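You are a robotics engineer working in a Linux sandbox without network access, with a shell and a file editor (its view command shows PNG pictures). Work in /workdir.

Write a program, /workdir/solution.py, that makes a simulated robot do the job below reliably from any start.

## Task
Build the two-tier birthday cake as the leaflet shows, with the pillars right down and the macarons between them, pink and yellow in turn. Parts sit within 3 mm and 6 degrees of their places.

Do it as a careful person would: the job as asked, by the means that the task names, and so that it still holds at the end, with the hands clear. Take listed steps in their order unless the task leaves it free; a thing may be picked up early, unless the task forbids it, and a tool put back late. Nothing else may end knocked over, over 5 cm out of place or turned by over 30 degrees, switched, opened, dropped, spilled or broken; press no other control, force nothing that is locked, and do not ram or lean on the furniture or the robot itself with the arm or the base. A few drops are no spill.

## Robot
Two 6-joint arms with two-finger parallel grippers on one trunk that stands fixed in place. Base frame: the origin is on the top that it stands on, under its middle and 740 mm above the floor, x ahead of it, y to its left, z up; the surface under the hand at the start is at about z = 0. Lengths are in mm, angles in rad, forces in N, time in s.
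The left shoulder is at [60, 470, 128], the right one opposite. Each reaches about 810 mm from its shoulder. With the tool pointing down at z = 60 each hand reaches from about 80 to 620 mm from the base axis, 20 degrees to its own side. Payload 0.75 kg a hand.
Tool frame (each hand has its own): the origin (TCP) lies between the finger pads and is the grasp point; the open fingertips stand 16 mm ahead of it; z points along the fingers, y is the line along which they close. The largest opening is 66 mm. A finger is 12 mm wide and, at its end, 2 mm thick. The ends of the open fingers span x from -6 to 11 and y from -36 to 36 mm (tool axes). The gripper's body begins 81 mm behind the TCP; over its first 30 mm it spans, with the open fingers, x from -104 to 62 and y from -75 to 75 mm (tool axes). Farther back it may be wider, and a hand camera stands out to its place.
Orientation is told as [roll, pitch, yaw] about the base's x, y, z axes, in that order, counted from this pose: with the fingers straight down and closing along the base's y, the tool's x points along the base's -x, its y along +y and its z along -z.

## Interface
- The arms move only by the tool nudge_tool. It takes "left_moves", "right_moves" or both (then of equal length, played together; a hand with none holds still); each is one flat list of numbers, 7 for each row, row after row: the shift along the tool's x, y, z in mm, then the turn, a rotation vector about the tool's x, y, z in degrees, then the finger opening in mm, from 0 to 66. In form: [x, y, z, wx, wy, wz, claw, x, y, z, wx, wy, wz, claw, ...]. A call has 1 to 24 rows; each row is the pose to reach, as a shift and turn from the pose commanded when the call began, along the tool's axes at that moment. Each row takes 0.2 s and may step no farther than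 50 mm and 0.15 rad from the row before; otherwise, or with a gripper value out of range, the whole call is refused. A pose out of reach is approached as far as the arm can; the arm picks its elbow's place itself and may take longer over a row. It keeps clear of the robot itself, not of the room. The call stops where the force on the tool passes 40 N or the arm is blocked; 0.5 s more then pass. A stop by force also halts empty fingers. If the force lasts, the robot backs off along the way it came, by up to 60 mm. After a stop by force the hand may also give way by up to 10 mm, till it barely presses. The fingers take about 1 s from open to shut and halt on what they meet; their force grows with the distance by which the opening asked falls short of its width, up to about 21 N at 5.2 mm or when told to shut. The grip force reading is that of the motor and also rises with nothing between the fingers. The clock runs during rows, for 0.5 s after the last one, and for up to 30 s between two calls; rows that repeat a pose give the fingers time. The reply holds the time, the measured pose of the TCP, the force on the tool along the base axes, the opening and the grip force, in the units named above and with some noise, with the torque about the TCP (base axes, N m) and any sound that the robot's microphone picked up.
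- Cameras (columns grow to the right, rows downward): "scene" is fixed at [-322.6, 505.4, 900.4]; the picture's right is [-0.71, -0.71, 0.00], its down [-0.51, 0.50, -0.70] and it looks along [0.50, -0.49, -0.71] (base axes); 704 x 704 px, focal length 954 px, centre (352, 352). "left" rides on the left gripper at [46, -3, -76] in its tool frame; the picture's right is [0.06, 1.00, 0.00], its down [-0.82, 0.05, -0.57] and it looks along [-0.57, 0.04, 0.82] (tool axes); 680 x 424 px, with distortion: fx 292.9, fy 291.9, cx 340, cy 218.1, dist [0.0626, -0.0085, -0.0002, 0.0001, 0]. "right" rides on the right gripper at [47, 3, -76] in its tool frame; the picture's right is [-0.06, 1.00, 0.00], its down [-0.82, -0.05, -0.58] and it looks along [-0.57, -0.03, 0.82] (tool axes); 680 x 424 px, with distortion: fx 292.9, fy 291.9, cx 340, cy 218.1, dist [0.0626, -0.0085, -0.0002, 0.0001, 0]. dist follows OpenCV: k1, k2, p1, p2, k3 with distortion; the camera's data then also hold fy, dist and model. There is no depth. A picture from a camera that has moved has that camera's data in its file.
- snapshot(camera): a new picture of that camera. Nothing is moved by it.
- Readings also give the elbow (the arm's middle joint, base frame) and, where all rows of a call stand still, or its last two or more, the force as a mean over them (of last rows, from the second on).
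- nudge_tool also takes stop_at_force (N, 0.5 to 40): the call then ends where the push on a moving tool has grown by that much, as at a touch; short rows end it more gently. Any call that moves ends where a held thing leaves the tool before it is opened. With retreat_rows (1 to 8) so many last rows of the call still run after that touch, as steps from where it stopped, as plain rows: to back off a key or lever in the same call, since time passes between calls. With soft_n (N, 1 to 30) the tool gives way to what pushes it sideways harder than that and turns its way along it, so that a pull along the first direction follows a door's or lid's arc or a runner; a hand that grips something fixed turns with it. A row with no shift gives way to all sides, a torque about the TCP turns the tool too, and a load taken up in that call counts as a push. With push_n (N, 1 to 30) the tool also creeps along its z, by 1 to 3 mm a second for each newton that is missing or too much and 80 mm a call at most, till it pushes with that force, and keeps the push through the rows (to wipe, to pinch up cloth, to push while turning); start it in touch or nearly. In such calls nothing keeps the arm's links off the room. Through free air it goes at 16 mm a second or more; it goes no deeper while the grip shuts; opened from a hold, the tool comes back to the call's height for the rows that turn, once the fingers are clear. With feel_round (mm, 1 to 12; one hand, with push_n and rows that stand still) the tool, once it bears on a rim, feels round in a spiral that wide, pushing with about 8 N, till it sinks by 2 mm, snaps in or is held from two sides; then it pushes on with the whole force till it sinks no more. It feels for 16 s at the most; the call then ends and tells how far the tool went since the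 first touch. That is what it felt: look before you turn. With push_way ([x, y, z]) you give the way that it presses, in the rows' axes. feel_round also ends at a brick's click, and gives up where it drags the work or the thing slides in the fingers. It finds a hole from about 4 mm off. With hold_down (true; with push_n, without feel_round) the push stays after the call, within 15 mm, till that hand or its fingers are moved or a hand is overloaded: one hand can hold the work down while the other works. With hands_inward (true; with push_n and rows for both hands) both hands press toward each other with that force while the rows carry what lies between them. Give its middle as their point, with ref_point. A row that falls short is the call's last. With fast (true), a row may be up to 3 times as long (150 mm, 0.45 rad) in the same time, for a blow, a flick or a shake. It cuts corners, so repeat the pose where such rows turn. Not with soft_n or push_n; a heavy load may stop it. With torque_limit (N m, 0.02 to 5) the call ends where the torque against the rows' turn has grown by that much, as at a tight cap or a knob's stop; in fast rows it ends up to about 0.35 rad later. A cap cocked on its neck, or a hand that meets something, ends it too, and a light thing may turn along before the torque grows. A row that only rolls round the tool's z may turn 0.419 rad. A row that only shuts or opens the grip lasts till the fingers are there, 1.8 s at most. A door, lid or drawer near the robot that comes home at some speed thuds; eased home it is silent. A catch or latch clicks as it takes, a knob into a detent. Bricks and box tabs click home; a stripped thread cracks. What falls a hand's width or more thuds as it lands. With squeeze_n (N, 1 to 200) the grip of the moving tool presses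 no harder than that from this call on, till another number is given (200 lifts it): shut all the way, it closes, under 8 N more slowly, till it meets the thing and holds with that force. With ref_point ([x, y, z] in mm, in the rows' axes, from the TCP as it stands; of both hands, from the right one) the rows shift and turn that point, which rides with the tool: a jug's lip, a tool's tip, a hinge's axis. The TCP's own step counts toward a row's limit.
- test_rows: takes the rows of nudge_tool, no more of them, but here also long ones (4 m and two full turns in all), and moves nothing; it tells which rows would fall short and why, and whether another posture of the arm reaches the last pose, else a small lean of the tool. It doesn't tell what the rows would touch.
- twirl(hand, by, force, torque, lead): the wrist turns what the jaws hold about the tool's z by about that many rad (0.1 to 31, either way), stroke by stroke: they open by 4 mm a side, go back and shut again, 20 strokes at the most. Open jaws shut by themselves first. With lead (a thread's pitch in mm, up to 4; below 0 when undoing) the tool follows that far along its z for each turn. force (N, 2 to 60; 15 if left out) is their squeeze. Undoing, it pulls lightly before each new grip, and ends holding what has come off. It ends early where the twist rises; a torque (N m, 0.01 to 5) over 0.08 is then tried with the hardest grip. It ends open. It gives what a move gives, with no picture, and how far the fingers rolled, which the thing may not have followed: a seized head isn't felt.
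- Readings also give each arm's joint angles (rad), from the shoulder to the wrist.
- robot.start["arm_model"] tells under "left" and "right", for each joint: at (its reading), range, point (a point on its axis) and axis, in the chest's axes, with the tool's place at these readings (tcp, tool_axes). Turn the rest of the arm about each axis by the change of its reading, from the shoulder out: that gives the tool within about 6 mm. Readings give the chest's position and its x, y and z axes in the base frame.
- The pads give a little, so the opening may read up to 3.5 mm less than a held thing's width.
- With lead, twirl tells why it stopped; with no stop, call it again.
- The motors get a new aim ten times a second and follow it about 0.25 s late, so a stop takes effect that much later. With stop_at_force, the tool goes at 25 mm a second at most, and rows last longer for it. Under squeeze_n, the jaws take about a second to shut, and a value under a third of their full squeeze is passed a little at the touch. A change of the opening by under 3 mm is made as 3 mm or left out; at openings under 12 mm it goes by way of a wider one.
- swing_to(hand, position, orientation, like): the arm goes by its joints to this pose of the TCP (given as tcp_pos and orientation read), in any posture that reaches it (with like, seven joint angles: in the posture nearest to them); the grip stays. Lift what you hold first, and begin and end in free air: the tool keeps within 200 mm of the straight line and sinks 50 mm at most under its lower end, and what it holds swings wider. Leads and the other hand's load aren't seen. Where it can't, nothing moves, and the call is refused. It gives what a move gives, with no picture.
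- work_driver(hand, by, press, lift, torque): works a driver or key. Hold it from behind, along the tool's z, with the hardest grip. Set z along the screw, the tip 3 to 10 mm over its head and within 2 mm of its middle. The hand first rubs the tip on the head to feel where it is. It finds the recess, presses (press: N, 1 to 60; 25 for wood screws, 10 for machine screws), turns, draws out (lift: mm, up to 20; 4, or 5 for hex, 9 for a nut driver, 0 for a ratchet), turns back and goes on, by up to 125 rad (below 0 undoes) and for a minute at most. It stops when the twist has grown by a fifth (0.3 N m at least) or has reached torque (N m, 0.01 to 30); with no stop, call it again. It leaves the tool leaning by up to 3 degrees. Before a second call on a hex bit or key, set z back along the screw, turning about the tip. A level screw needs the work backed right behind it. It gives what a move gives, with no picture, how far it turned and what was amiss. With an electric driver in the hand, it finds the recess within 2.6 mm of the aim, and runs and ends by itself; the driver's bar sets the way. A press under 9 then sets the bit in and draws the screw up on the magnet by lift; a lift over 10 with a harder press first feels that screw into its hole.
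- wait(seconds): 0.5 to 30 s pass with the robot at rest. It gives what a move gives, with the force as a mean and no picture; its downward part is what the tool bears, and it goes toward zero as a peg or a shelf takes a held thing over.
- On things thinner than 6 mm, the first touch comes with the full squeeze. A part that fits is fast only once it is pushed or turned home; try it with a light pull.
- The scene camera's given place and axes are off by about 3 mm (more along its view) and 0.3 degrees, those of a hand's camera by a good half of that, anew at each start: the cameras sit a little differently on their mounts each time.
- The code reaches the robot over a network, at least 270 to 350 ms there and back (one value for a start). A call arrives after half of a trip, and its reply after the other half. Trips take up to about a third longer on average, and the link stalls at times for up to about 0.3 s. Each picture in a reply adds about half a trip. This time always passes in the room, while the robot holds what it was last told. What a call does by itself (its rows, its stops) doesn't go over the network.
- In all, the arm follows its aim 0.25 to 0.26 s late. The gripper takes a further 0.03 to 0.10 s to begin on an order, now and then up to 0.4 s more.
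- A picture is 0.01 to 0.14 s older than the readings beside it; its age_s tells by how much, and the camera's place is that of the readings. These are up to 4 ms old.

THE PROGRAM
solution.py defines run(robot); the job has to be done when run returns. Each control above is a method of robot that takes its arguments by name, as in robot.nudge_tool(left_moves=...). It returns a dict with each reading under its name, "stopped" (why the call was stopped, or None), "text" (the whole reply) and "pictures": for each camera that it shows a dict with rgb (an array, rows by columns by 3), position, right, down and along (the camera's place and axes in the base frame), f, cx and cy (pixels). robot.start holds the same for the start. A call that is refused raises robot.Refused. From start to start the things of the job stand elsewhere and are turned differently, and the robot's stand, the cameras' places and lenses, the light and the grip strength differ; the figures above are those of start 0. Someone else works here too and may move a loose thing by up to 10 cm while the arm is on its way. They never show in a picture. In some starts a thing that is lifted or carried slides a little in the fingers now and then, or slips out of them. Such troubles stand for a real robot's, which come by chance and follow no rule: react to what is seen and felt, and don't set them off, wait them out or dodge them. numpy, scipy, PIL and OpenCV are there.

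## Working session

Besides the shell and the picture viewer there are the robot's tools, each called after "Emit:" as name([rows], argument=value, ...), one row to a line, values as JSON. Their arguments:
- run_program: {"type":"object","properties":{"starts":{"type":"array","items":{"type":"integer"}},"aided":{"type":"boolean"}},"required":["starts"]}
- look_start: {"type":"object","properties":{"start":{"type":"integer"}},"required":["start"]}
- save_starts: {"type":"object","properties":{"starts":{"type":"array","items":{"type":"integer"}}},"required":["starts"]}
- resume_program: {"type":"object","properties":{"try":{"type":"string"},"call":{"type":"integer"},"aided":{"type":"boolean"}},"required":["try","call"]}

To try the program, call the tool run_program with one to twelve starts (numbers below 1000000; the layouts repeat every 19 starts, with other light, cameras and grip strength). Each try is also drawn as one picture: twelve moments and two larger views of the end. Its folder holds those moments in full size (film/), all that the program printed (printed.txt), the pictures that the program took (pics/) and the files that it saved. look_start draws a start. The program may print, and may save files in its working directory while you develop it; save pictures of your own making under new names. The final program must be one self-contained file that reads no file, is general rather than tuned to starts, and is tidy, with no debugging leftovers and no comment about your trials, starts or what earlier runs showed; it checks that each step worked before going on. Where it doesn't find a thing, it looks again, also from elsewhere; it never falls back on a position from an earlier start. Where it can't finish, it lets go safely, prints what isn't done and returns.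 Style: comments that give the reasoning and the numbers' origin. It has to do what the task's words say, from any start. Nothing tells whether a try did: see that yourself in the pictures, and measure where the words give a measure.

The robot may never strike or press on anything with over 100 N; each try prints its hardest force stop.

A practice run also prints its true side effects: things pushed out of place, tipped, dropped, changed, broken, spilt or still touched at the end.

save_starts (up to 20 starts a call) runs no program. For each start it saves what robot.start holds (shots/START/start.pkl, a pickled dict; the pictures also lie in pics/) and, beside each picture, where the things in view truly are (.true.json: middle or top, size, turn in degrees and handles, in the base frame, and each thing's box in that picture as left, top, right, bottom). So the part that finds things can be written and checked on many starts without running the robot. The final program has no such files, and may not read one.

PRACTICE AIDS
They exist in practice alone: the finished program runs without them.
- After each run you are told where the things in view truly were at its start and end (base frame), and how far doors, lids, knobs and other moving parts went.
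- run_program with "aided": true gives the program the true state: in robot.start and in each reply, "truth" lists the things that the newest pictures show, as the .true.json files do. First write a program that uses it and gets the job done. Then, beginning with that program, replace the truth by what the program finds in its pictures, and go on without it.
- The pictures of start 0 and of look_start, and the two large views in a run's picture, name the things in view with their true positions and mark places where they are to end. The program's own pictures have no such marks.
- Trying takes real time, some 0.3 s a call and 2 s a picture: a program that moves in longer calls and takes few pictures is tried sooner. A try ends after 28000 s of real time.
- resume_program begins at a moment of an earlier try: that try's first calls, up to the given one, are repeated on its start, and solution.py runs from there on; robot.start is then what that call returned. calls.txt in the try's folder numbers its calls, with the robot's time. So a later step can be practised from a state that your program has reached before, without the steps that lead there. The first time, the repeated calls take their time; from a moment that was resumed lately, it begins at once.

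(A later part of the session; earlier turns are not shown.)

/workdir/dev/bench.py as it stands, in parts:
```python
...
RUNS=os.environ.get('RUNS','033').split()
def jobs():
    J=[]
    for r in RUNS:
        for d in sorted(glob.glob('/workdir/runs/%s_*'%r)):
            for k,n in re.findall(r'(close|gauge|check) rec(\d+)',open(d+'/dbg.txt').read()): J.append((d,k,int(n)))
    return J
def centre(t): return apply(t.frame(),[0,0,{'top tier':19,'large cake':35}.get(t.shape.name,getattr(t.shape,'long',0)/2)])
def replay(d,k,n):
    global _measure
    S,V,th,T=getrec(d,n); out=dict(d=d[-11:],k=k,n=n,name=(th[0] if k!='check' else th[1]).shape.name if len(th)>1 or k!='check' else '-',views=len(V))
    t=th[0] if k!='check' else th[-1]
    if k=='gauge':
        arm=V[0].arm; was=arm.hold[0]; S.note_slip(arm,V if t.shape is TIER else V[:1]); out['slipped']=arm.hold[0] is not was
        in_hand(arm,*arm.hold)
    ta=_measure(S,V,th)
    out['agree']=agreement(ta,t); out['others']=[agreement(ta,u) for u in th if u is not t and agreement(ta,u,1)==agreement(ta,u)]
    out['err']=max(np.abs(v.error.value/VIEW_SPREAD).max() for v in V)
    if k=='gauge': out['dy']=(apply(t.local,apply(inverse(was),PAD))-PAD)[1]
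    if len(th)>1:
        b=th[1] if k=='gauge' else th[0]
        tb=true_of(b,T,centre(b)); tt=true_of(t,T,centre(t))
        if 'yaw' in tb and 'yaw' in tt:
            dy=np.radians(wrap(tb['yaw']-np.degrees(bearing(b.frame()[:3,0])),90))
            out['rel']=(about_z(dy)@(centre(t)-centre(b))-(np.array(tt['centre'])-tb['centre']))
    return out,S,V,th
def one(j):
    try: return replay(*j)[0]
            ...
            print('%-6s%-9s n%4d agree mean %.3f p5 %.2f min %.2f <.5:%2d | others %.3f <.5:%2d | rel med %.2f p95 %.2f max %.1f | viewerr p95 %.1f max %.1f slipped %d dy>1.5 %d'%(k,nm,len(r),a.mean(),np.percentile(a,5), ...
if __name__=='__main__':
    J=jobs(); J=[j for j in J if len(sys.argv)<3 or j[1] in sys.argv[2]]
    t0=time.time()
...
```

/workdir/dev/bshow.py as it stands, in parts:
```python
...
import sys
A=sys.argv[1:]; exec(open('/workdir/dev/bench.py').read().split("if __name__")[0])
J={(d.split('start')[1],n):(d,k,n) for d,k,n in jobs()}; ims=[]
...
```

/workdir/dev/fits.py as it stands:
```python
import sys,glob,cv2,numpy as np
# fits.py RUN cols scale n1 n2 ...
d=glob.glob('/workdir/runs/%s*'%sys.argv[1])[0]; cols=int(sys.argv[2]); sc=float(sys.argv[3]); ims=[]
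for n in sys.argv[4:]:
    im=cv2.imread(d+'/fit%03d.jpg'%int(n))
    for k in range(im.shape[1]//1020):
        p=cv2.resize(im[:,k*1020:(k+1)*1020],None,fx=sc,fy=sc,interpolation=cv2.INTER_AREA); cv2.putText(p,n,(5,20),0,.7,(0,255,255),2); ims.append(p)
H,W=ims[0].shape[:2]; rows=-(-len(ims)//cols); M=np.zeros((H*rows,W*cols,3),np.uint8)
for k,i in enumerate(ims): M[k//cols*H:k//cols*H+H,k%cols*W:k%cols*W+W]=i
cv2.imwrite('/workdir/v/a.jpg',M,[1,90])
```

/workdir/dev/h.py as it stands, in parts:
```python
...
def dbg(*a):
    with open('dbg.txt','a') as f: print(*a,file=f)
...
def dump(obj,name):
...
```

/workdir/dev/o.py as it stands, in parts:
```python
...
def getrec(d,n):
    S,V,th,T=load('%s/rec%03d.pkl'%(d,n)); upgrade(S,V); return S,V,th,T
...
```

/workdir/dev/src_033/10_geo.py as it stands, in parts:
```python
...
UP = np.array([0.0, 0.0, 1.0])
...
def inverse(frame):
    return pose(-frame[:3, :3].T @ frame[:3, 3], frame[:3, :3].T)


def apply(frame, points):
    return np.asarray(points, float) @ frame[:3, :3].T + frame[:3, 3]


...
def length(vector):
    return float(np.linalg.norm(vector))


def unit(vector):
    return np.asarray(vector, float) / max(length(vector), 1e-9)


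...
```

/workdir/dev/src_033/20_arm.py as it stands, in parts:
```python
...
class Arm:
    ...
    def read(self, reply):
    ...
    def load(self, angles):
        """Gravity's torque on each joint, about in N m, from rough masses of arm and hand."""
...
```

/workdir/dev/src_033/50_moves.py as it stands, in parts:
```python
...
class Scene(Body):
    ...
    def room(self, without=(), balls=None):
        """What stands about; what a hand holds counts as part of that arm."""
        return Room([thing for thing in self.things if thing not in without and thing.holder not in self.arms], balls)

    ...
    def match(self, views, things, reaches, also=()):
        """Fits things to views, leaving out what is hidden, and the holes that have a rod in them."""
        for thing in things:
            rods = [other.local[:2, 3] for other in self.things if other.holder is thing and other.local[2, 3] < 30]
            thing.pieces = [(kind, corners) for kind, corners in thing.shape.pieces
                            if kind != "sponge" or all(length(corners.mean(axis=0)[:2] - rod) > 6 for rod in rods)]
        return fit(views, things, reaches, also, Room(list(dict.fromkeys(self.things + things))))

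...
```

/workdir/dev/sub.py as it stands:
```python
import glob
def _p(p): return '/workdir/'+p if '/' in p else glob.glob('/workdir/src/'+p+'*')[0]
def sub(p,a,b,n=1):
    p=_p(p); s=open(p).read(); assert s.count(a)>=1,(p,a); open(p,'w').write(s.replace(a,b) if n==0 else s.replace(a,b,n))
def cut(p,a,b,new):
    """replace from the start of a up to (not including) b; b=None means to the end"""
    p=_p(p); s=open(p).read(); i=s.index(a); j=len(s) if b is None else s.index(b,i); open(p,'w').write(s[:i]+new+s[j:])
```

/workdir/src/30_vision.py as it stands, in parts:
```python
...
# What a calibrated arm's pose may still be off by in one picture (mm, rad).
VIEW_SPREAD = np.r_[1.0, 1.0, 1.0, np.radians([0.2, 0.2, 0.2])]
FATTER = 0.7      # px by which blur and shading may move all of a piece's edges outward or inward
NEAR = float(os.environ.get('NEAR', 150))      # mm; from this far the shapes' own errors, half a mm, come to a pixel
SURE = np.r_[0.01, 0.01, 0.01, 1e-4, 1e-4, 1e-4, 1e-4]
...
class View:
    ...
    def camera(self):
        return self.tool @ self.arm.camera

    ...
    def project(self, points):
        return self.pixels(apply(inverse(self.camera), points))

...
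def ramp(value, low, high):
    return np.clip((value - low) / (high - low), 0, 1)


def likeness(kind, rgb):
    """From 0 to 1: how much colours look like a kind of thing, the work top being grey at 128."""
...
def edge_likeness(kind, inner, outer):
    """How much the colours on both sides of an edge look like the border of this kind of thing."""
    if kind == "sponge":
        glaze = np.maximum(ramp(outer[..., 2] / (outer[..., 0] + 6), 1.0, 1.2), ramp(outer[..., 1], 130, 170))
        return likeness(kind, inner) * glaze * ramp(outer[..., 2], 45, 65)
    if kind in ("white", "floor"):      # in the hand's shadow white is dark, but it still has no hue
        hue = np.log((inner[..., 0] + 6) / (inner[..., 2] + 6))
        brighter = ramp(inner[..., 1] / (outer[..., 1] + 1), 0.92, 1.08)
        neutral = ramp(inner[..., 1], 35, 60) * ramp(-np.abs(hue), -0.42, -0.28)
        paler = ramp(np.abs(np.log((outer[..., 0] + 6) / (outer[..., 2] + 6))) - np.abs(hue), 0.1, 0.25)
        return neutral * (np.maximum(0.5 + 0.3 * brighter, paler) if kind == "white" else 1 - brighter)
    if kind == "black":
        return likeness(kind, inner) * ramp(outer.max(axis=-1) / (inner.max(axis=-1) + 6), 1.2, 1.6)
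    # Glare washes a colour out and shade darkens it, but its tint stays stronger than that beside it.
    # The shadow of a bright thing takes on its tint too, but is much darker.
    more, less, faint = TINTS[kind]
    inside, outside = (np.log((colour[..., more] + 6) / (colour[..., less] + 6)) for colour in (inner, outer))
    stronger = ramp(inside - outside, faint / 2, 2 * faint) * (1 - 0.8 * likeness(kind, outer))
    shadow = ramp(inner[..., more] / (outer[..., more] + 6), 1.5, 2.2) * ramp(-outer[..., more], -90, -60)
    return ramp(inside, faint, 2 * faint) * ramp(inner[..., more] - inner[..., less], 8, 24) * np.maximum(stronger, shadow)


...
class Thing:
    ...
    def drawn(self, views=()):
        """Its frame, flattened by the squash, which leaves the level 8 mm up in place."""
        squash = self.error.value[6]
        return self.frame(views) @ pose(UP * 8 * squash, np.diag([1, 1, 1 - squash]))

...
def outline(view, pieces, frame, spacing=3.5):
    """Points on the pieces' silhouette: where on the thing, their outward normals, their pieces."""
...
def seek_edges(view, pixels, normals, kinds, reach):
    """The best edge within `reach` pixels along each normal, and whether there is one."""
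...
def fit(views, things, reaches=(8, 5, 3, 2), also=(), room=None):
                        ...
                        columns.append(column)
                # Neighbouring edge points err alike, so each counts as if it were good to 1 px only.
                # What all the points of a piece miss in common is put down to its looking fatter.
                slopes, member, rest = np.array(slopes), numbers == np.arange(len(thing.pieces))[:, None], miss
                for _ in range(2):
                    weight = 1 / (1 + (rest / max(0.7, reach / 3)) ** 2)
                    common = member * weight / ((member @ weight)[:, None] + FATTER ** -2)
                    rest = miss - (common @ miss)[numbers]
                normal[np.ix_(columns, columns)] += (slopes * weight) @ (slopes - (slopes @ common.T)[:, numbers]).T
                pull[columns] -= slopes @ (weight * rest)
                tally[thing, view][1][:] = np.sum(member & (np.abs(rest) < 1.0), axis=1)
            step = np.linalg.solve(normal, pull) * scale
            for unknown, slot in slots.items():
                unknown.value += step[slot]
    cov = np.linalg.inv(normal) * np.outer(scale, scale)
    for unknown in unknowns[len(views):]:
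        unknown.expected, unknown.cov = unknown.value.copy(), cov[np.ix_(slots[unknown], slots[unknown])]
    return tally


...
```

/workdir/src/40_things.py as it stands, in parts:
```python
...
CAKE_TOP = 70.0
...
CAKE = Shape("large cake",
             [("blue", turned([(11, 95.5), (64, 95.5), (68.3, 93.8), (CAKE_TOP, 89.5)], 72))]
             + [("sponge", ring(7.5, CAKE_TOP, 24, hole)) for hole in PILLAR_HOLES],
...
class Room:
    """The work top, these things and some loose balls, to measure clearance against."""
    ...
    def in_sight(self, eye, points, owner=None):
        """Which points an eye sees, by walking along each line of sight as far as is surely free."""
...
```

```bash
cd /workdir; python3 - <<'E'
import pickle,numpy as np
np.set_printoptions(precision=1,suppress=True)
R=pickle.load(open('/tmp/b_v2.pkl','rb'))
s=''
for o in R:
    if 'macaron' in o['name'] and o['d'][-2:] in ('39','51','52','47'):
        if 'rel' in o: s+=' %s%d%s'%(o['k'][0],o['n'],o['rel'])
        elif s: print(o['d'][-2:],s); s=''
E
grep -A14 "gauge rec041" runs/033_start51/dbg.txt | grep -v MOVED | cut -c1-200
```

```text
39  g34[-0.7  0.7  0.6] g35[-1.1  1.4  0.1] c36[-0.6  1.3 -0.4]
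39  g41[0.6 0.4 1.1] g42[1.3 0.2 0.1] g43[-0.2 -3.9 -1.3] g44[ 0.2 -1.   0.2] g45[-0.5 -1.1  0.1] c46[-0.8 -0.7 -0.1]
39  g51[0.1 0.7 0.8] g52[-0.6  1.   0.7] g53[-0.5  0.8  0.9] c54[ 0.2  0.9 -0.4]
39  g59[-1.4 -1.5  0.3] g60[-1.6 -0.7  1.9] c61[-0.7 -0.9 -0.4]
47  g66[ 0.9 -2.3 -0.2] g67[ 0.3 -2.7  0.2] c68[ 0.8 -1.6  0.2]
47  g35[0.2 0.  0.8] g36[0.6 0.2 0.8] c37[0.2 0.2 0.1]
47  g42[1.2 0.4 1.1] g43[ 1.1  0.1 -0.4] c44[ 1.4  0.6 -0.1]
47  g49[0.5 0.4 0.8] g50[ 0.7 -0.   0.4] c51[ 0.7  0.6 -0.2]
47  g56[-1.1 -0.2 -0.4] g57[-1.1 -0.6 -1.1] c58[-0.2 -0.7 -0.5]
51  g63[ 2.1 -0.7 -0.6] g64[ 1.4 -0.2 -0.4] g65[ 0.5  0.  -0.4] c66[ 1.  -0.5 -0.5]
51  g35[0.1 1.3 0.4] g36[ 0.1  1.4 -0.2] c37[-0.   1.7 -0.7]
51  g42[-0.4  2.7  1.7] g43[-0.4  3.3  1.5] c44[0.2 1.4 0.5]
51  g49[0.3 0.5 0.7] g50[0.2 0.8 1. ] c51[0.2 1.3 0.2]
51  g56[-2.1  0.1 -0.8] g57[-1.9 -0.2 -0.8] g58[-2.2 -0.3 -0.9] c59[-0.8  0.3 -0.5]
52  g73[0.4 0.5 0.2] g74[-0.5  0.8  0.1] g75[-1.2 -0.  -0.2] g76[-0.7  0.4 -0.3] c77[-1.1  0.5 -0.7]
52  g36[-0.3  0.9  0.1] g37[-0.3  0.4 -0.7] c38[-0.4  0.2 -1.1]
52  g43[1.9 1.4 1.2] g44[1.2 1.1 0.6] c45[0.3 0.9 0.2]
52  g50[-0.9  0.2  0.6] g51[-0.7 -0.5 -0. ] c52[-1.2  0.4 -0.6]
      gauge rec041.pkl 
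      hyp  0.95
      fit040 yellow macaron 0.95
      slip [-0.26 -0.69 -0.33] [ 0.02 -0.06 -0.04] gap 34.8
      gauge rec042.pkl 
      hyp  0.96
      fit041 yellow macaron 0.94 large cake 0.87 pillar 0.96 pillar 0.96 pillar 0.92 pillar 0.84
      slip [-0.17 -0.65 -0.37] [ 0.09 -0.19  0.  ] gap 34.8
   miss [ 0.76 17.41  0.36] agree 0.94 0.87 TRUE [391.0, -31.0, 96.0] tilt 0 yaw 107.0 est-true [5.4 0.7 1.9]
      gauge rec043.pkl 
      hyp  0.94
      fit042 yellow macaron 0.92 large cake 0.87 pillar 0.96 pillar 0.96 pillar 0.88 pillar 0.89
      slip [-0.18 -0.58 -0.43] [-0.05 -0.2   0.03] gap 34.8
```

```bash
cd /workdir; cat > dev/resid.py <<'E'
import sys; A=sys.argv[1:]; sys.argv=['']
exec(open('/workdir/dev/bench.py').read().split("if __name__")[0])
def res(S,V,th):
    out=[]; room=Room(list(dict.fromkeys(S.things+th)))
    for v in V:
        for t in th:
            fr=t.drawn(V); pts,nr,num=outline(v,t.pieces,fr)
            if len(pts): ok=room.in_sight(v.camera[:3,3],apply(fr,pts),t); pts,nr,num=pts[ok],nr[ok],num[ok]
            if not len(pts): continue
            px=v.project(apply(fr,pts)); e,g=seek_edges(v,px,nr,np.array([t.pieces[n][0] for n in num]),4)
            loc=apply(inverse(v.camera)@fr,pts); dist=np.linalg.norm(loc,axis=1); c=inverse(fr)@v.camera
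            for p,n,m,ok,dd,z in zip(pts,num,((e-px)*nr).sum(1),g,dist,loc[:,2]):
                if ok: out.append((t.shape.name.split()[-1]+':'+t.pieces[n][0],p[2],length(p[:2]),m,m*z/292*z/dd,dd))
    return out
def job(j):
    if j[1]=='bear':
        S,V,th,T=getrec(j[0],1); S.match(V,th,(3,2))
    else: o,S,V,th=replay(*j)
    return [(j[1],)+r for r in res(S,V,th)]
if __name__=='__main__':
    J=[j for j in jobs() if j[1]=='check']+[(d,'bear',1) for d in sorted(glob.glob('/workdir/runs/033_*'))]
    with mp.Pool(2) as p: R=sum(p.map(job,J,4),[])
    pickle.dump(R,open('/tmp/resid.pkl','wb'))
    for k in ('bear','check'):
      for nm in sorted({r[1] for r in R}):
        X=np.array([r[2:] for r in R if r[1]==nm and r[0]==k])
        if len(X)<50: continue
        zs=np.unique(np.round(np.percentile(X[:,0],np.linspace(0,100,13)))); s=''
        zs={'cake:blue':[10,12,25,45,63,65,69,71]}.get(nm,np.r_[zs[0]-1,zs[1:-1][::2]+.01,zs[-1]+1])
        for a,b in zip(zs,zs[1:]):
            x=X[(X[:,0]>=a)&(X[:,0]<b)]
            if len(x)>20: s+=' z%.0f-%.0f:%+.2f(%d)'%(a,b,np.median(x[:,3]),len(x))
        print(k,nm,'px %+.2f'%np.median(X[:,2]),s)
E
export OMP_NUM_THREADS=1 OPENBLAS_NUM_THREADS=1; python3 dev/resid.py
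```

```text
bear block:wood px -0.01  z-1-9:+0.01(7980) z9-37:-0.03(7995)
bear cake:blue px -0.48  z10-12:-0.83(2897) z12-25:-0.71(235) z25-45:-0.63(610) z45-63:-0.34(827) z63-65:-0.23(6540) z65-69:-0.45(13595)
bear cake:sponge px +0.01  z69-71:+0.00(12197)
bear candle:red px -0.09  z31-37:-0.45(1759) z37-46:-0.08(1087) z46-55:-0.05(1102) z55-64:-0.06(1192) z64-70:-0.02(780) z70-76:+0.20(899)
bear candle:white px -0.04  z21-24:-0.37(1897) z24-28:+0.15(628) z28-33:+0.25(1324)
bear macaron:pink px +0.03  z1-4:+0.20(637) z4-8:+0.08(975) z8-16:+0.03(1236) z16-19:+0.21(133) z19-22:-0.09(846)
bear macaron:yellow px -0.01  z1-4:+0.20(613) z4-7:-0.05(919) z7-16:-0.02(1304) z16-21:-0.06(884)
bear pillar:white px +0.01  z30-42:-0.29(779) z42-58:-0.06(1999) z58-70:+0.08(1081) z70-87:+0.12(1540) z87-101:+0.10(1446) z101-111:-0.02(2334)
bear star:gold px -0.08  z-1-9:-0.12(532) z9-27:-0.22(1069) z27-51:-0.15(1020) z51-80:-0.36(1084) z80-97:+0.06(1018) z97-106:+0.03(1064) z106-117:-0.03(512)
bear tier:floor px +0.34  z15-17:+0.34(6267)
bear tier:gold px -0.11  z3-7:-0.13(2769)
bear tier:sponge px -0.11  z45-47:-0.12(5759)
bear tier:white px +0.27  z-1-16:+0.31(7568) z16-47:-0.01(1460)
check cake:blue px -0.24  z10-12:-0.27(777) z12-25:-0.05(206) z25-45:-0.03(533) z45-63:-0.11(717) z63-65:-0.13(3139) z65-69:-0.13(10564) z69-71:-0.01(566)
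check cake:sponge px +0.24  z69-71:+0.12(1357)
check candle:red px +0.04  z31-34:+0.04(718) z34-43:-0.02(695) z43-53:+0.00(787) z53-61:+0.02(686) z61-69:+0.01(716) z69-76:+0.09(722)
check candle:white px +0.30  z21-23:+0.16(594) z23-27:+0.19(272) z27-30:+0.07(184) z30-33:+0.19(387)
check macaron:pink px +0.53  z-1-2:+0.08(318) z2-8:+0.34(1260) z8-18:+0.36(1592) z18-22:+0.14(654)
check macaron:yellow px +0.55  z-1-3:+0.05(339) z3-9:+0.35(1412) z9-19:+0.39(1700) z19-22:+0.15(714)
check pillar:white px +0.31  z56-58:-0.07(738) z58-72:+0.20(1390) z72-85:+0.22(1330) z85-97:+0.22(1415) z97-107:+0.14(2712) z107-111:+0.17(727)
check star:gold px +0.04  z21-29:-0.28(303) z29-50:+0.06(594) z50-75:+0.01(600) z75-87:+0.04(634) z87-102:+0.04(757) z102-107:+0.04(436) z107-117:+0.02(313)
check tier:floor px +0.44  z15-17:+0.26(5875)
check tier:gold px -0.17  z3-7:-0.12(1312)
check tier:sponge px -0.17  z45-47:-0.10(1990)
check tier:white px +0.04  z-1-12:+0.04(1604) z12-42:+0.06(5854) z42-47:-0.12(2164)
```

```bash
cd /workdir; cat > /tmp/e.py <<'E'
exec(open('/workdir/dev/sub.py').read())
sub('40_','[(11, 95.5), (64, 95.5), (68.3, 93.8), (CAKE_TOP, 89.5)]','[(11, 94.8), (64, 95.0), (68.2, 93.3), (CAKE_TOP, 89.0)]')
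sub('dev/bench.py',"""-(np.array(tt['centre'])-tb['centre']))
""","""-(np.array(tt['centre'])-tb['centre']))
            u=unit((centre(t)-centre(b))*[1,1,0]); out['rt']=np.array([out['rel']@u,out['rel']@np.cross(UP,u),out['rel'][2]])
""")
sub('dev/bench.py',"""if __name__=='__main__':
""","""    for k in ('gauge','check'):
        for nm in ('pillar','macaron','candle'):
            x=np.array([o['rt'] for o in R if o['k']==k and nm in o['name'] and 'rt' in o])
            if len(x): print(k,nm,'radial,tangential,z mean',x.mean(0),'sd',x.std(0))
if __name__=='__main__':
""")
sub('dev/bench.py',"j[1] in sys.argv[2]]","j[1] in sys.argv[2]]; J=[j for j in J if os.environ.get('ONLY','') in NAMES[j]]")
sub('dev/bench.py',"""            for k,n in re.findall(r'(close|gauge|check) rec(\\d+)',open(d+'/dbg.txt').read()): J.append((d,k,int(n)))
""","""            for k,n,nm in re.findall(r'(?s)(close|gauge|check) rec(\\d+).*?fit\\d+ ([^\\n]*)',open(d+'/dbg.txt').read()): J.append((d,k,int(n))); NAMES[J[-1]]=nm
""")
sub('dev/bench.py',"def jobs():","NAMES={}\ndef jobs():")
E
python3 /tmp/e.py; export OMP_NUM_THREADS=1 OPENBLAS_NUM_THREADS=1; ONLY=large python3 dev/bench.py v3 gauge,check
```

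```text
gauge pillar    n  89 agree mean 0.810 p5 0.73 min 0.67 <.5: 0 | others 0.889 <.5: 0 | rel med 0.76 p95 1.65 max 2.0 | viewerr p95 1.3 max 1.6 slipped 0 dy>1.5 0
gauge macaron   n  86 agree mean 0.862 p5 0.67 min 0.22 <.5: 3 | others 0.858 <.5: 3 | rel med 1.05 p95 2.24 max 3.9 | viewerr p95 1.4 max 2.6 slipped 5 dy>1.5 1
gauge top tier  n  24 agree mean 0.794 p5 0.71 min 0.70 <.5: 0 | others 0.704 <.5: 9 | rel med 1.16 p95 2.54 max 3.7 | viewerr p95 2.0 max 3.4 slipped 1 dy>1.5 0
check pillar    n  45 agree mean 0.928 p5 0.87 min 0.84 <.5: 0 | others 0.917 <.5: 0 | rel med 0.66 p95 1.17 max 1.5 | viewerr p95 1.5 max 1.6 slipped 0 dy>1.5 0
check macaron   n  36 agree mean 0.964 p5 0.91 min 0.87 <.5: 0 | others 0.787 <.5: 0 | rel med 0.78 p95 1.44 max 1.6 | viewerr p95 1.5 max 2.3 slipped 0 dy>1.5 0
check top tier  n   7 agree mean 0.859 p5 0.83 min 0.82 <.5: 0 | others 0.607 <.5: 1 | rel med 0.93 p95 1.47 max 1.6 | viewerr p95 0.9 max 1.0 slipped 0 dy>1.5 0
gauge pillar radial,tangential,z mean [ 0.42 -0.12  0.69] sd [0.59 0.62 0.53]
gauge macaron radial,tangential,z mean [ 0.24 -0.01  0.32] sd [0.8  1.07 0.66]
check pillar radial,tangential,z mean [0.2  0.03 0.24] sd [0.5  0.58 0.26]
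check macaron radial,tangential,z mean [ 0.26  0.11 -0.27] sd [0.56 0.64 0.41]
60 s
```

```bash
cd /workdir; python3 dev/bshow.py 2 1.4 48:67 48:69 54:67 39:75 50:83 | cut -c1-250
```

```text
48:67 {'d': '033_start48', 'k': 'gauge', 'n': 67, 'name': 'top tier', 'views': 2, 'slipped': False, 'agree': np.float64(0.837160751565762), 'others': [np.float64(0.7592592592592593), np.float64(0.7870370370370371), np.float64(0.38461538461538464), np
48:69 {'d': '033_start48', 'k': 'gauge', 'n': 69, 'name': 'top tier', 'views': 2, 'slipped': False, 'agree': np.float64(0.8523908523908524), 'others': [np.float64(0.7636363636363637), np.float64(0.9024390243902439), np.float64(0.16129032258064516), n
54:67 {'d': '033_start54', 'k': 'gauge', 'n': 67, 'name': 'top tier', 'views': 2, 'slipped': False, 'agree': np.float64(0.7088607594936709), 'others': [np.float64(0.49056603773584906), np.float64(0.4794520547945205), np.float64(0.7857142857142857)], 
39:75 {'d': '033_start39', 'k': 'gauge', 'n': 75, 'name': 'top tier', 'views': 2, 'slipped': False, 'agree': np.float64(0.8168724279835391), 'others': [np.float64(0.4915254237288136), np.float64(0.7121212121212122), np.float64(0.8070175438596491)], '
50:83 {'d': '033_start50', 'k': 'gauge', 'n': 83, 'name': 'star', 'views': 2, 'slipped': False, 'agree': np.float64(0.8286604361370716), 'others': [np.float64(0.7021276595744681)], 'err': np.float64(2.830123951758924), 'dy': np.float64(0.039908686669
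```

View /workdir/v/a.jpg

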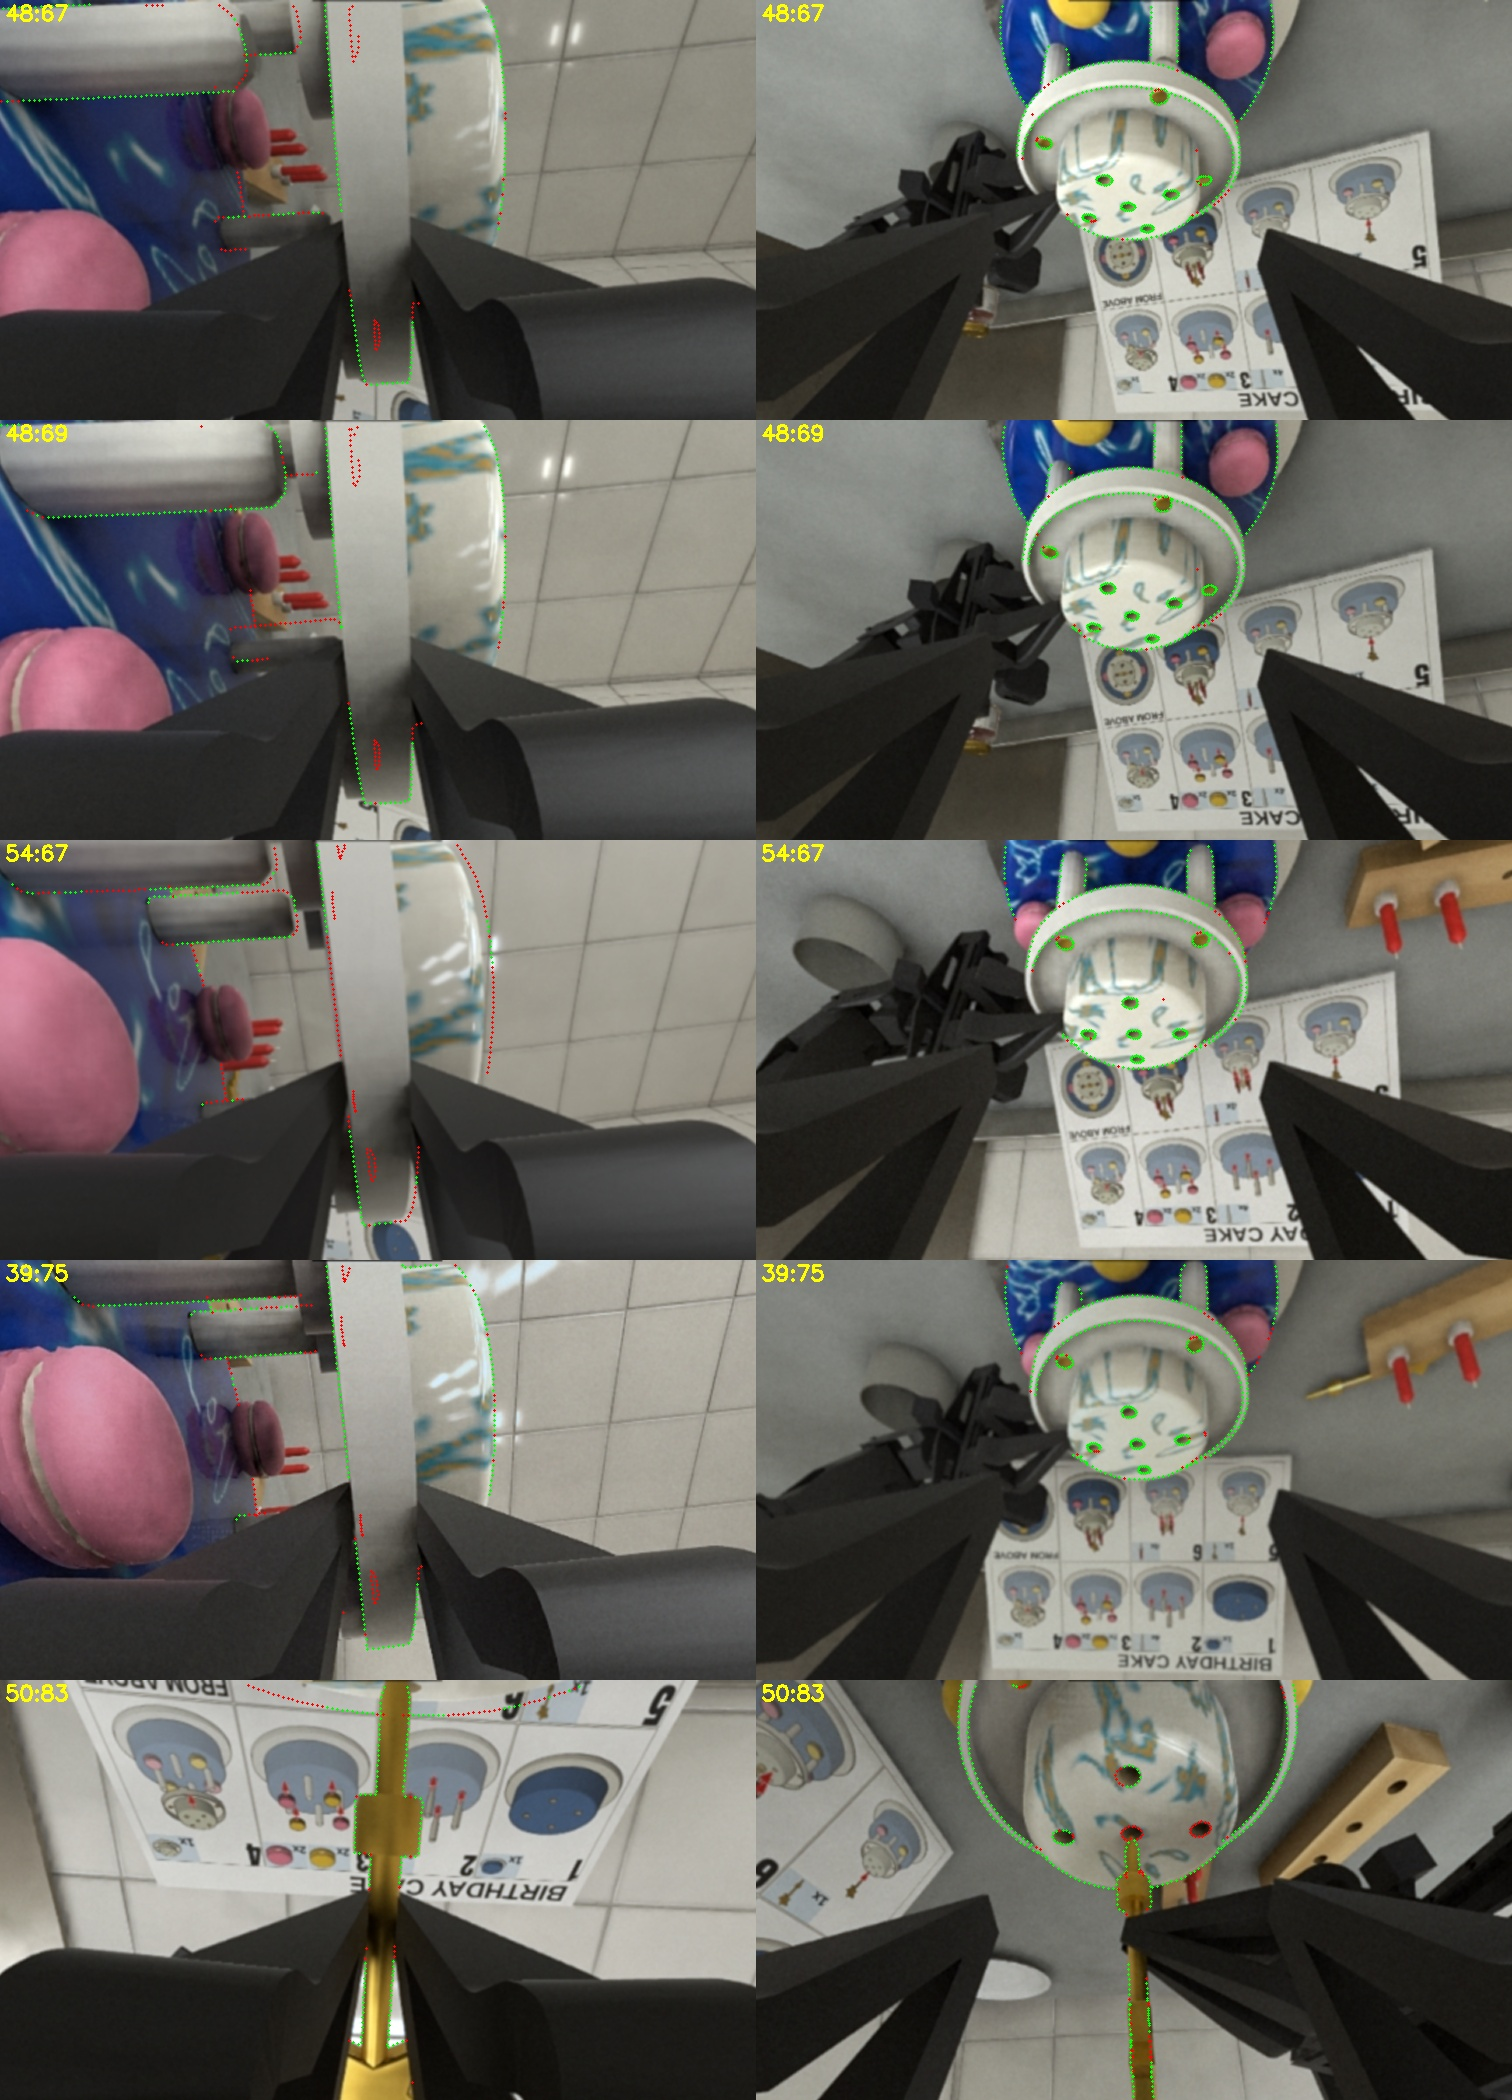

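```bash
cd /workdir; grep -v "~~MOVED" runs/033_start50/dbg.txt | grep -A62 "=== STEP 9" | grep -v "gauge rec\|hyp\|close rec" | cut -c1-200; python3 dev/fits.py 033_start50 2 0.7 79 80 81 82
```

```text
=== STEP 9 call 383 t 758.7 real 962 cpu 101
   choice 5.2 
PICK star left h47/75s call 383 758.7
      fit076 star 0.70
      fit077 star 0.72
      fit078 star 0.86
   around [-1.1   0.26  0.17] TRUE [388.0, 296.0, 6.0] tilt 92 yaw 58.0 est-true [ 3.2  0.7 -0.1]
      fit079 star 0.88
      slip [-0.03 -0.03  0.2 ] [0.36 0.53 0.9 ] gap 5.5
      fit080 star 0.84 top tier 0.90
      slip [0.05 0.02 0.06] [0.13 0.54 0.15] gap 5.5
   miss [ 1.22 35.73  0.7 ] agree 0.84 0.90 TRUE [315.0, -50.0, 239.0] tilt 1 yaw 89.0 est-true [3.1 0.9 0.3]
      fit081 star 0.78 top tier 0.77
      slip [ 0.05 -0.14  0.08] [0.02 0.53 0.53] gap 5.5
   miss [ 2.91 22.45  0.64] agree 0.78 0.77 TRUE [315.0, -50.0, 229.0] tilt 1 yaw 90.0 est-true [ 3.1  1.1 -2.9]
      fit082 star 0.79 top tier 0.69
      slip [ 0.06 -0.21  0.12] [-0.12  0.54  0.19] gap 5.5
   miss [ 0.85 24.34  0.3 ] agree 0.79 0.69 TRUE [315.0, -53.0, 229.0] tilt 1 yaw 90.0 est-true [ 2.8  1.7 -1.1]
   lowered 17.0 [0.27 0.34 0.59] [-0.2 -0.4  0.6] TRUE [316.0, -53.0, 223.0] tilt 0 yaw 90.0 est-true [ 2.4  1.2 -1.8]
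   lowered 9.0 [0.58 1.08 0.76] [-1.4  1.7  1.6] TRUE [316.0, -53.0, 215.0] tilt 1 yaw 90.0 est-true [ 2.7  2.  -1.6]
   lowered 1.0 [ 0.47  0.34 -2.47] [-0.2  2.   1. ] TRUE [316.0, -53.0, 204.0] tilt 1 yaw 90.0 est-true [ 2.6  1.2 -1.9]
      check rec084.pkl
      fit083 top tier 0.87 star 0.84
   seated star [-0.17  1.66 22.67] [ 0.06  0.56 88.58] squash 0.000 agree 0.84 0.87 TRUE [316.0, -49.0, 203.0] tilt 0 yaw 90.0 est-true [ 1.   0.3 -0.4]
=== STEP 10 call 415 t 811.0 real 1025 cpu 106
   choice 8.0 
PICK candle left h43/58s call 415 811.0
      fit084 candle 0.83
      fit085 candle 0.80
      fit086 candle 0.79
   around [ 0.16 -0.48  0.91] TRUE [265.0, 276.0, 45.0] tilt 0 yaw -90.0 est-true [ 3.7  1.7 -0.5]
      fit087 candle 0.77
      slip [ 0.05 -0.1  -0.51] [ 0.36  0.36 -0.04] gap 8.5
      fit088 candle 0.81 top tier 0.84 star 0.92
      slip [ 0.03  0.03 -0.51] [ 0.56  0.2  -0.05] gap 8.5
   miss [ 2.98 34.21  0.67] agree 0.81 0.84 TRUE [344.0, -54.0, 219.0] tilt 1 yaw -46.0 est-true [1.9 0.9 1.4]
      fit089 candle 0.80 top tier 0.82 star 0.92
      slip [ 0.01  0.1  -0.62] [ 0.49  0.14 -0.03] gap 8.5
   miss [ 1.39 24.96  0.31] agree 0.80 0.82 TRUE [344.0, -52.0, 210.0] tilt 1 yaw -46.0 est-true [2.6 0.8 1.2]
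      fit090 candle 0.81 top tier 0.82 star 0.93
      slip [ 0.02  0.09 -0.53] [ 0.44  0.12 -0.02] gap 8.5
```

View /workdir/v/a.jpg

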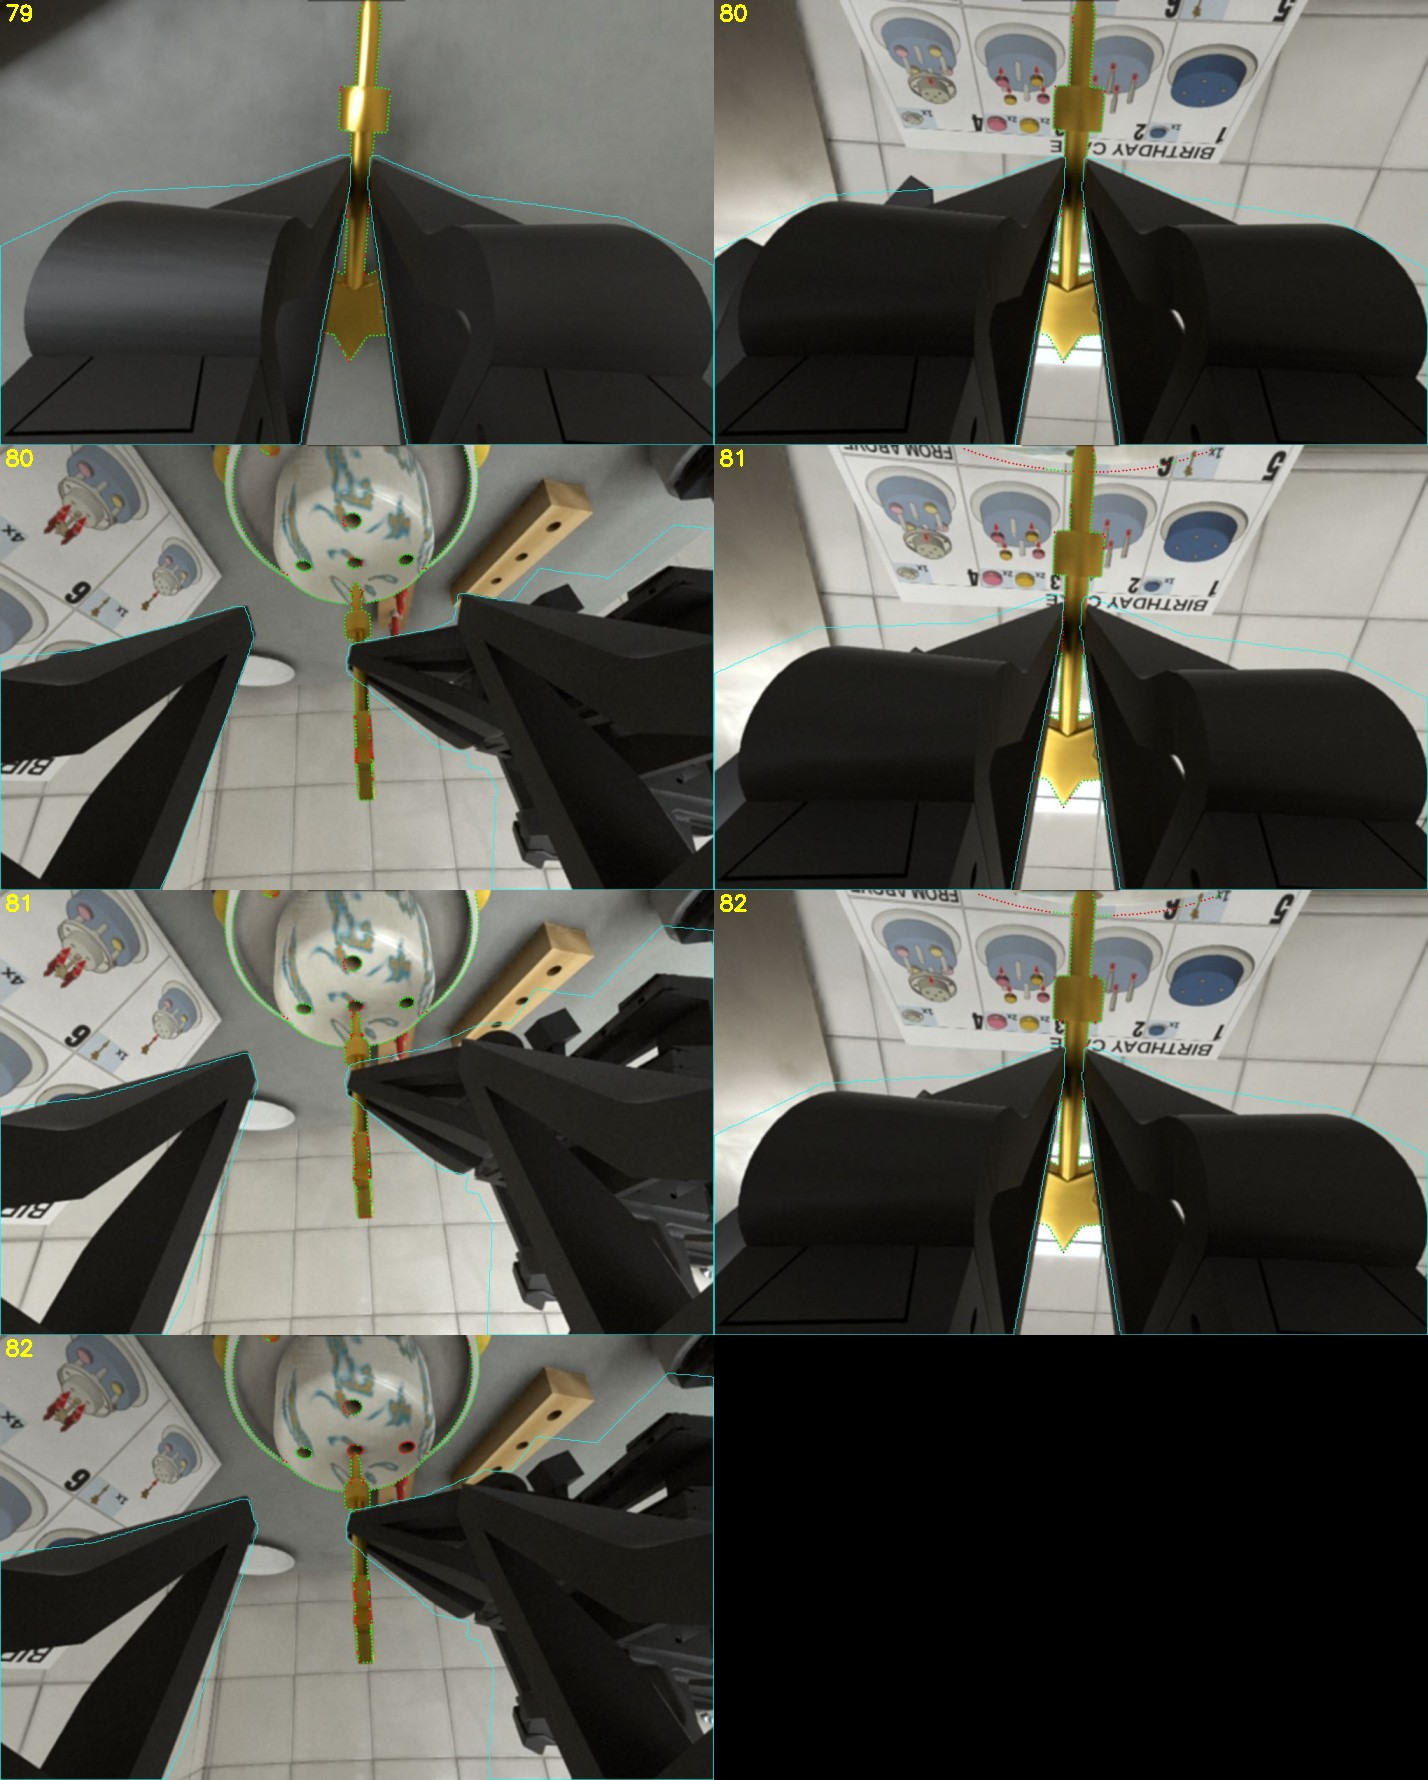

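```bash
cd /workdir; cat > /tmp/e.py <<'E'
exec(open('/workdir/dev/sub.py').read())
sub('30_','''VIEW_SPREAD = np.r_[1.0, 1.0, 1.0, np.radians([0.2, 0.2, 0.2])]''','''VIEW_SPREAD = np.r_[0.8, 0.8, 0.8, np.radians([0.15, 0.15, 0.15])]''')
sub('30_','''NEAR = float(os.environ.get('NEAR', 150))      # mm; from this far the shapes' own errors, half a mm, come to a pixel''','''NEAR = 150.0      # mm; from this near, the shapes' own errors of half a mm come to a pixel''')
sub('30_','''        glaze = np.maximum(ramp(outer[..., 2] / (outer[..., 0] + 6), 1.0, 1.2), ramp(outer[..., 1], 130, 170))
        return likeness(kind, inner) * glaze * ramp(outer[..., 2], 45, 65)
''','''        blue, white = ramp(outer[..., 2] / (outer[..., 0] + 6), 1.0, 1.2), ramp(outer[..., 1], 130, 170)
        shaded = ramp(outer[..., 2] / (inner[..., 2] + 6), 1.6, 2.4) * ramp(outer[..., 2] / (outer[..., 0] + 6), 0.7, 0.82)
        return likeness(kind, inner) * np.max([blue, white, shaded], axis=0) * ramp(outer[..., 2], 45, 65)
''')
sub('30_','''                normal[np.ix_(columns, columns)] += (slopes * weight) @ (slopes - (slopes @ common.T)[:, numbers]).T
                pull[columns] -= slopes @ (weight * rest)
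                tally[thing, view][1][:] = np.sum(member & (np.abs(rest) < 1.0), axis=1)
''','''                # A piece of which only a few points find an edge has most likely found that of something else.
                in_sight, borne_out = tally[thing, view]
                borne_out[:] = np.sum(member & (np.abs(rest) < 1.0), axis=1)
                weight *= ramp(member.sum(axis=1) / np.maximum(in_sight, 1), 0.2, 0.7)[numbers] ** 2
                normal[np.ix_(columns, columns)] += (slopes * weight) @ (slopes - (slopes @ common.T)[:, numbers]).T
                pull[columns] -= slopes @ (weight * rest)
''')
E
python3 /tmp/e.py; export OMP_NUM_THREADS=1 OPENBLAS_NUM_THREADS=1; python3 dev/bench.py v4
```

```text
close pillar    n 120 agree mean 0.869 p5 0.71 min 0.63 <.5: 0 | others 1.000 <.5: 0 | rel med 0.00 p95 0.00 max 0.0 | viewerr p95 0.9 max 1.6 slipped 0 dy>1.5 0
close macaron   n 117 agree mean 0.951 p5 0.80 min 0.71 <.5: 0 | others 1.000 <.5: 0 | rel med 0.00 p95 0.00 max 0.0 | viewerr p95 0.4 max 0.6 slipped 0 dy>1.5 0
close top tier  n  16 agree mean 0.864 p5 0.84 min 0.84 <.5: 0 | others 1.000 <.5: 0 | rel med 0.00 p95 0.00 max 0.0 | viewerr p95 2.3 max 2.8 slipped 0 dy>1.5 0
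close star      n  24 agree mean 0.789 p5 0.72 min 0.64 <.5: 0 | others 1.000 <.5: 0 | rel med 0.00 p95 0.00 max 0.0 | viewerr p95 1.5 max 1.5 slipped 0 dy>1.5 0
close candle    n  75 agree mean 0.801 p5 0.64 min 0.61 <.5: 0 | others 1.000 <.5: 0 | rel med 0.00 p95 0.00 max 0.0 | viewerr p95 1.4 max 2.3 slipped 0 dy>1.5 0
gauge pillar    n 126 agree mean 0.795 p5 0.65 min 0.52 <.5: 0 | others 0.889 <.5: 0 | rel med 0.77 p95 1.63 max 2.0 | viewerr p95 1.6 max 2.1 slipped 0 dy>1.5 0
gauge macaron   n 122 agree mean 0.869 p5 0.65 min 0.02 <.5: 3 | others 0.858 <.5: 4 | rel med 1.10 p95 2.13 max 10.2 | viewerr p95 1.6 max 3.3 slipped 4 dy>1.5 1
gauge top tier  n  32 agree mean 0.790 p5 0.72 min 0.70 <.5: 0 | others 0.697 <.5: 8 | rel med 1.20 p95 2.51 max 3.8 | viewerr p95 2.8 max 4.3 slipped 5 dy>1.5 0
gauge star      n  24 agree mean 0.842 p5 0.65 min 0.63 <.5: 0 | others 0.888 <.5: 0 | rel med 0.81 p95 1.68 max 2.6 | viewerr p95 2.1 max 2.3 slipped 0 dy>1.5 0
gauge candle    n  83 agree mean 0.771 p5 0.69 min 0.55 <.5: 0 | others 0.819 <.5: 0 | rel med 0.71 p95 1.33 max 1.5 | viewerr p95 2.1 max 2.5 slipped 0 dy>1.5 0
check pillar    n  45 agree mean 0.928 p5 0.87 min 0.84 <.5: 0 | others 0.917 <.5: 0 | rel med 0.66 p95 1.17 max 1.5 | viewerr p95 1.8 max 2.0 slipped 0 dy>1.5 0
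check macaron   n  36 agree mean 0.965 p5 0.91 min 0.87 <.5: 0 | others 0.788 <.5: 0 | rel med 0.78 p95 1.44 max 1.6 | viewerr p95 1.9 max 2.8 slipped 0 dy>1.5 0
check top tier  n   7 agree mean 0.859 p5 0.83 min 0.82 <.5: 0 | others 0.609 <.5: 1 | rel med 0.93 p95 1.47 max 1.6 | viewerr p95 1.2 max 1.2 slipped 0 dy>1.5 0
check star      n  13 agree mean 0.841 p5 0.72 min 0.72 <.5: 0 | others 0.812 <.5: 0 | rel med 0.63 p95 1.21 max 1.3 | viewerr p95 2.3 max 2.5 slipped 0 dy>1.5 0
check candle    n  25 agree mean 0.847 p5 0.81 min 0.77 <.5: 0 | others 0.892 <.5: 0 | rel med 0.54 p95 1.14 max 1.2 | viewerr p95 2.2 max 2.8 slipped 0 dy>1.5 0
gauge pillar radial,tangential,z mean [ 0.42 -0.13  0.69] sd [0.58 0.62 0.5 ]
gauge macaron radial,tangential,z mean [ 0.17 -0.07  0.31] sd [0.98 1.41 0.68]
gauge candle radial,tangential,z mean [ 0.12 -0.04  1.39] sd [0.59 0.53 0.71]
check pillar radial,tangential,z mean [0.2  0.03 0.24] sd [0.5  0.58 0.27]
check macaron radial,tangential,z mean [ 0.26  0.11 -0.26] sd [0.57 0.63 0.4 ]
check candle radial,tangential,z mean [-0.11 -0.08  1.69] sd [0.46 0.39 0.4 ]
105 s
```

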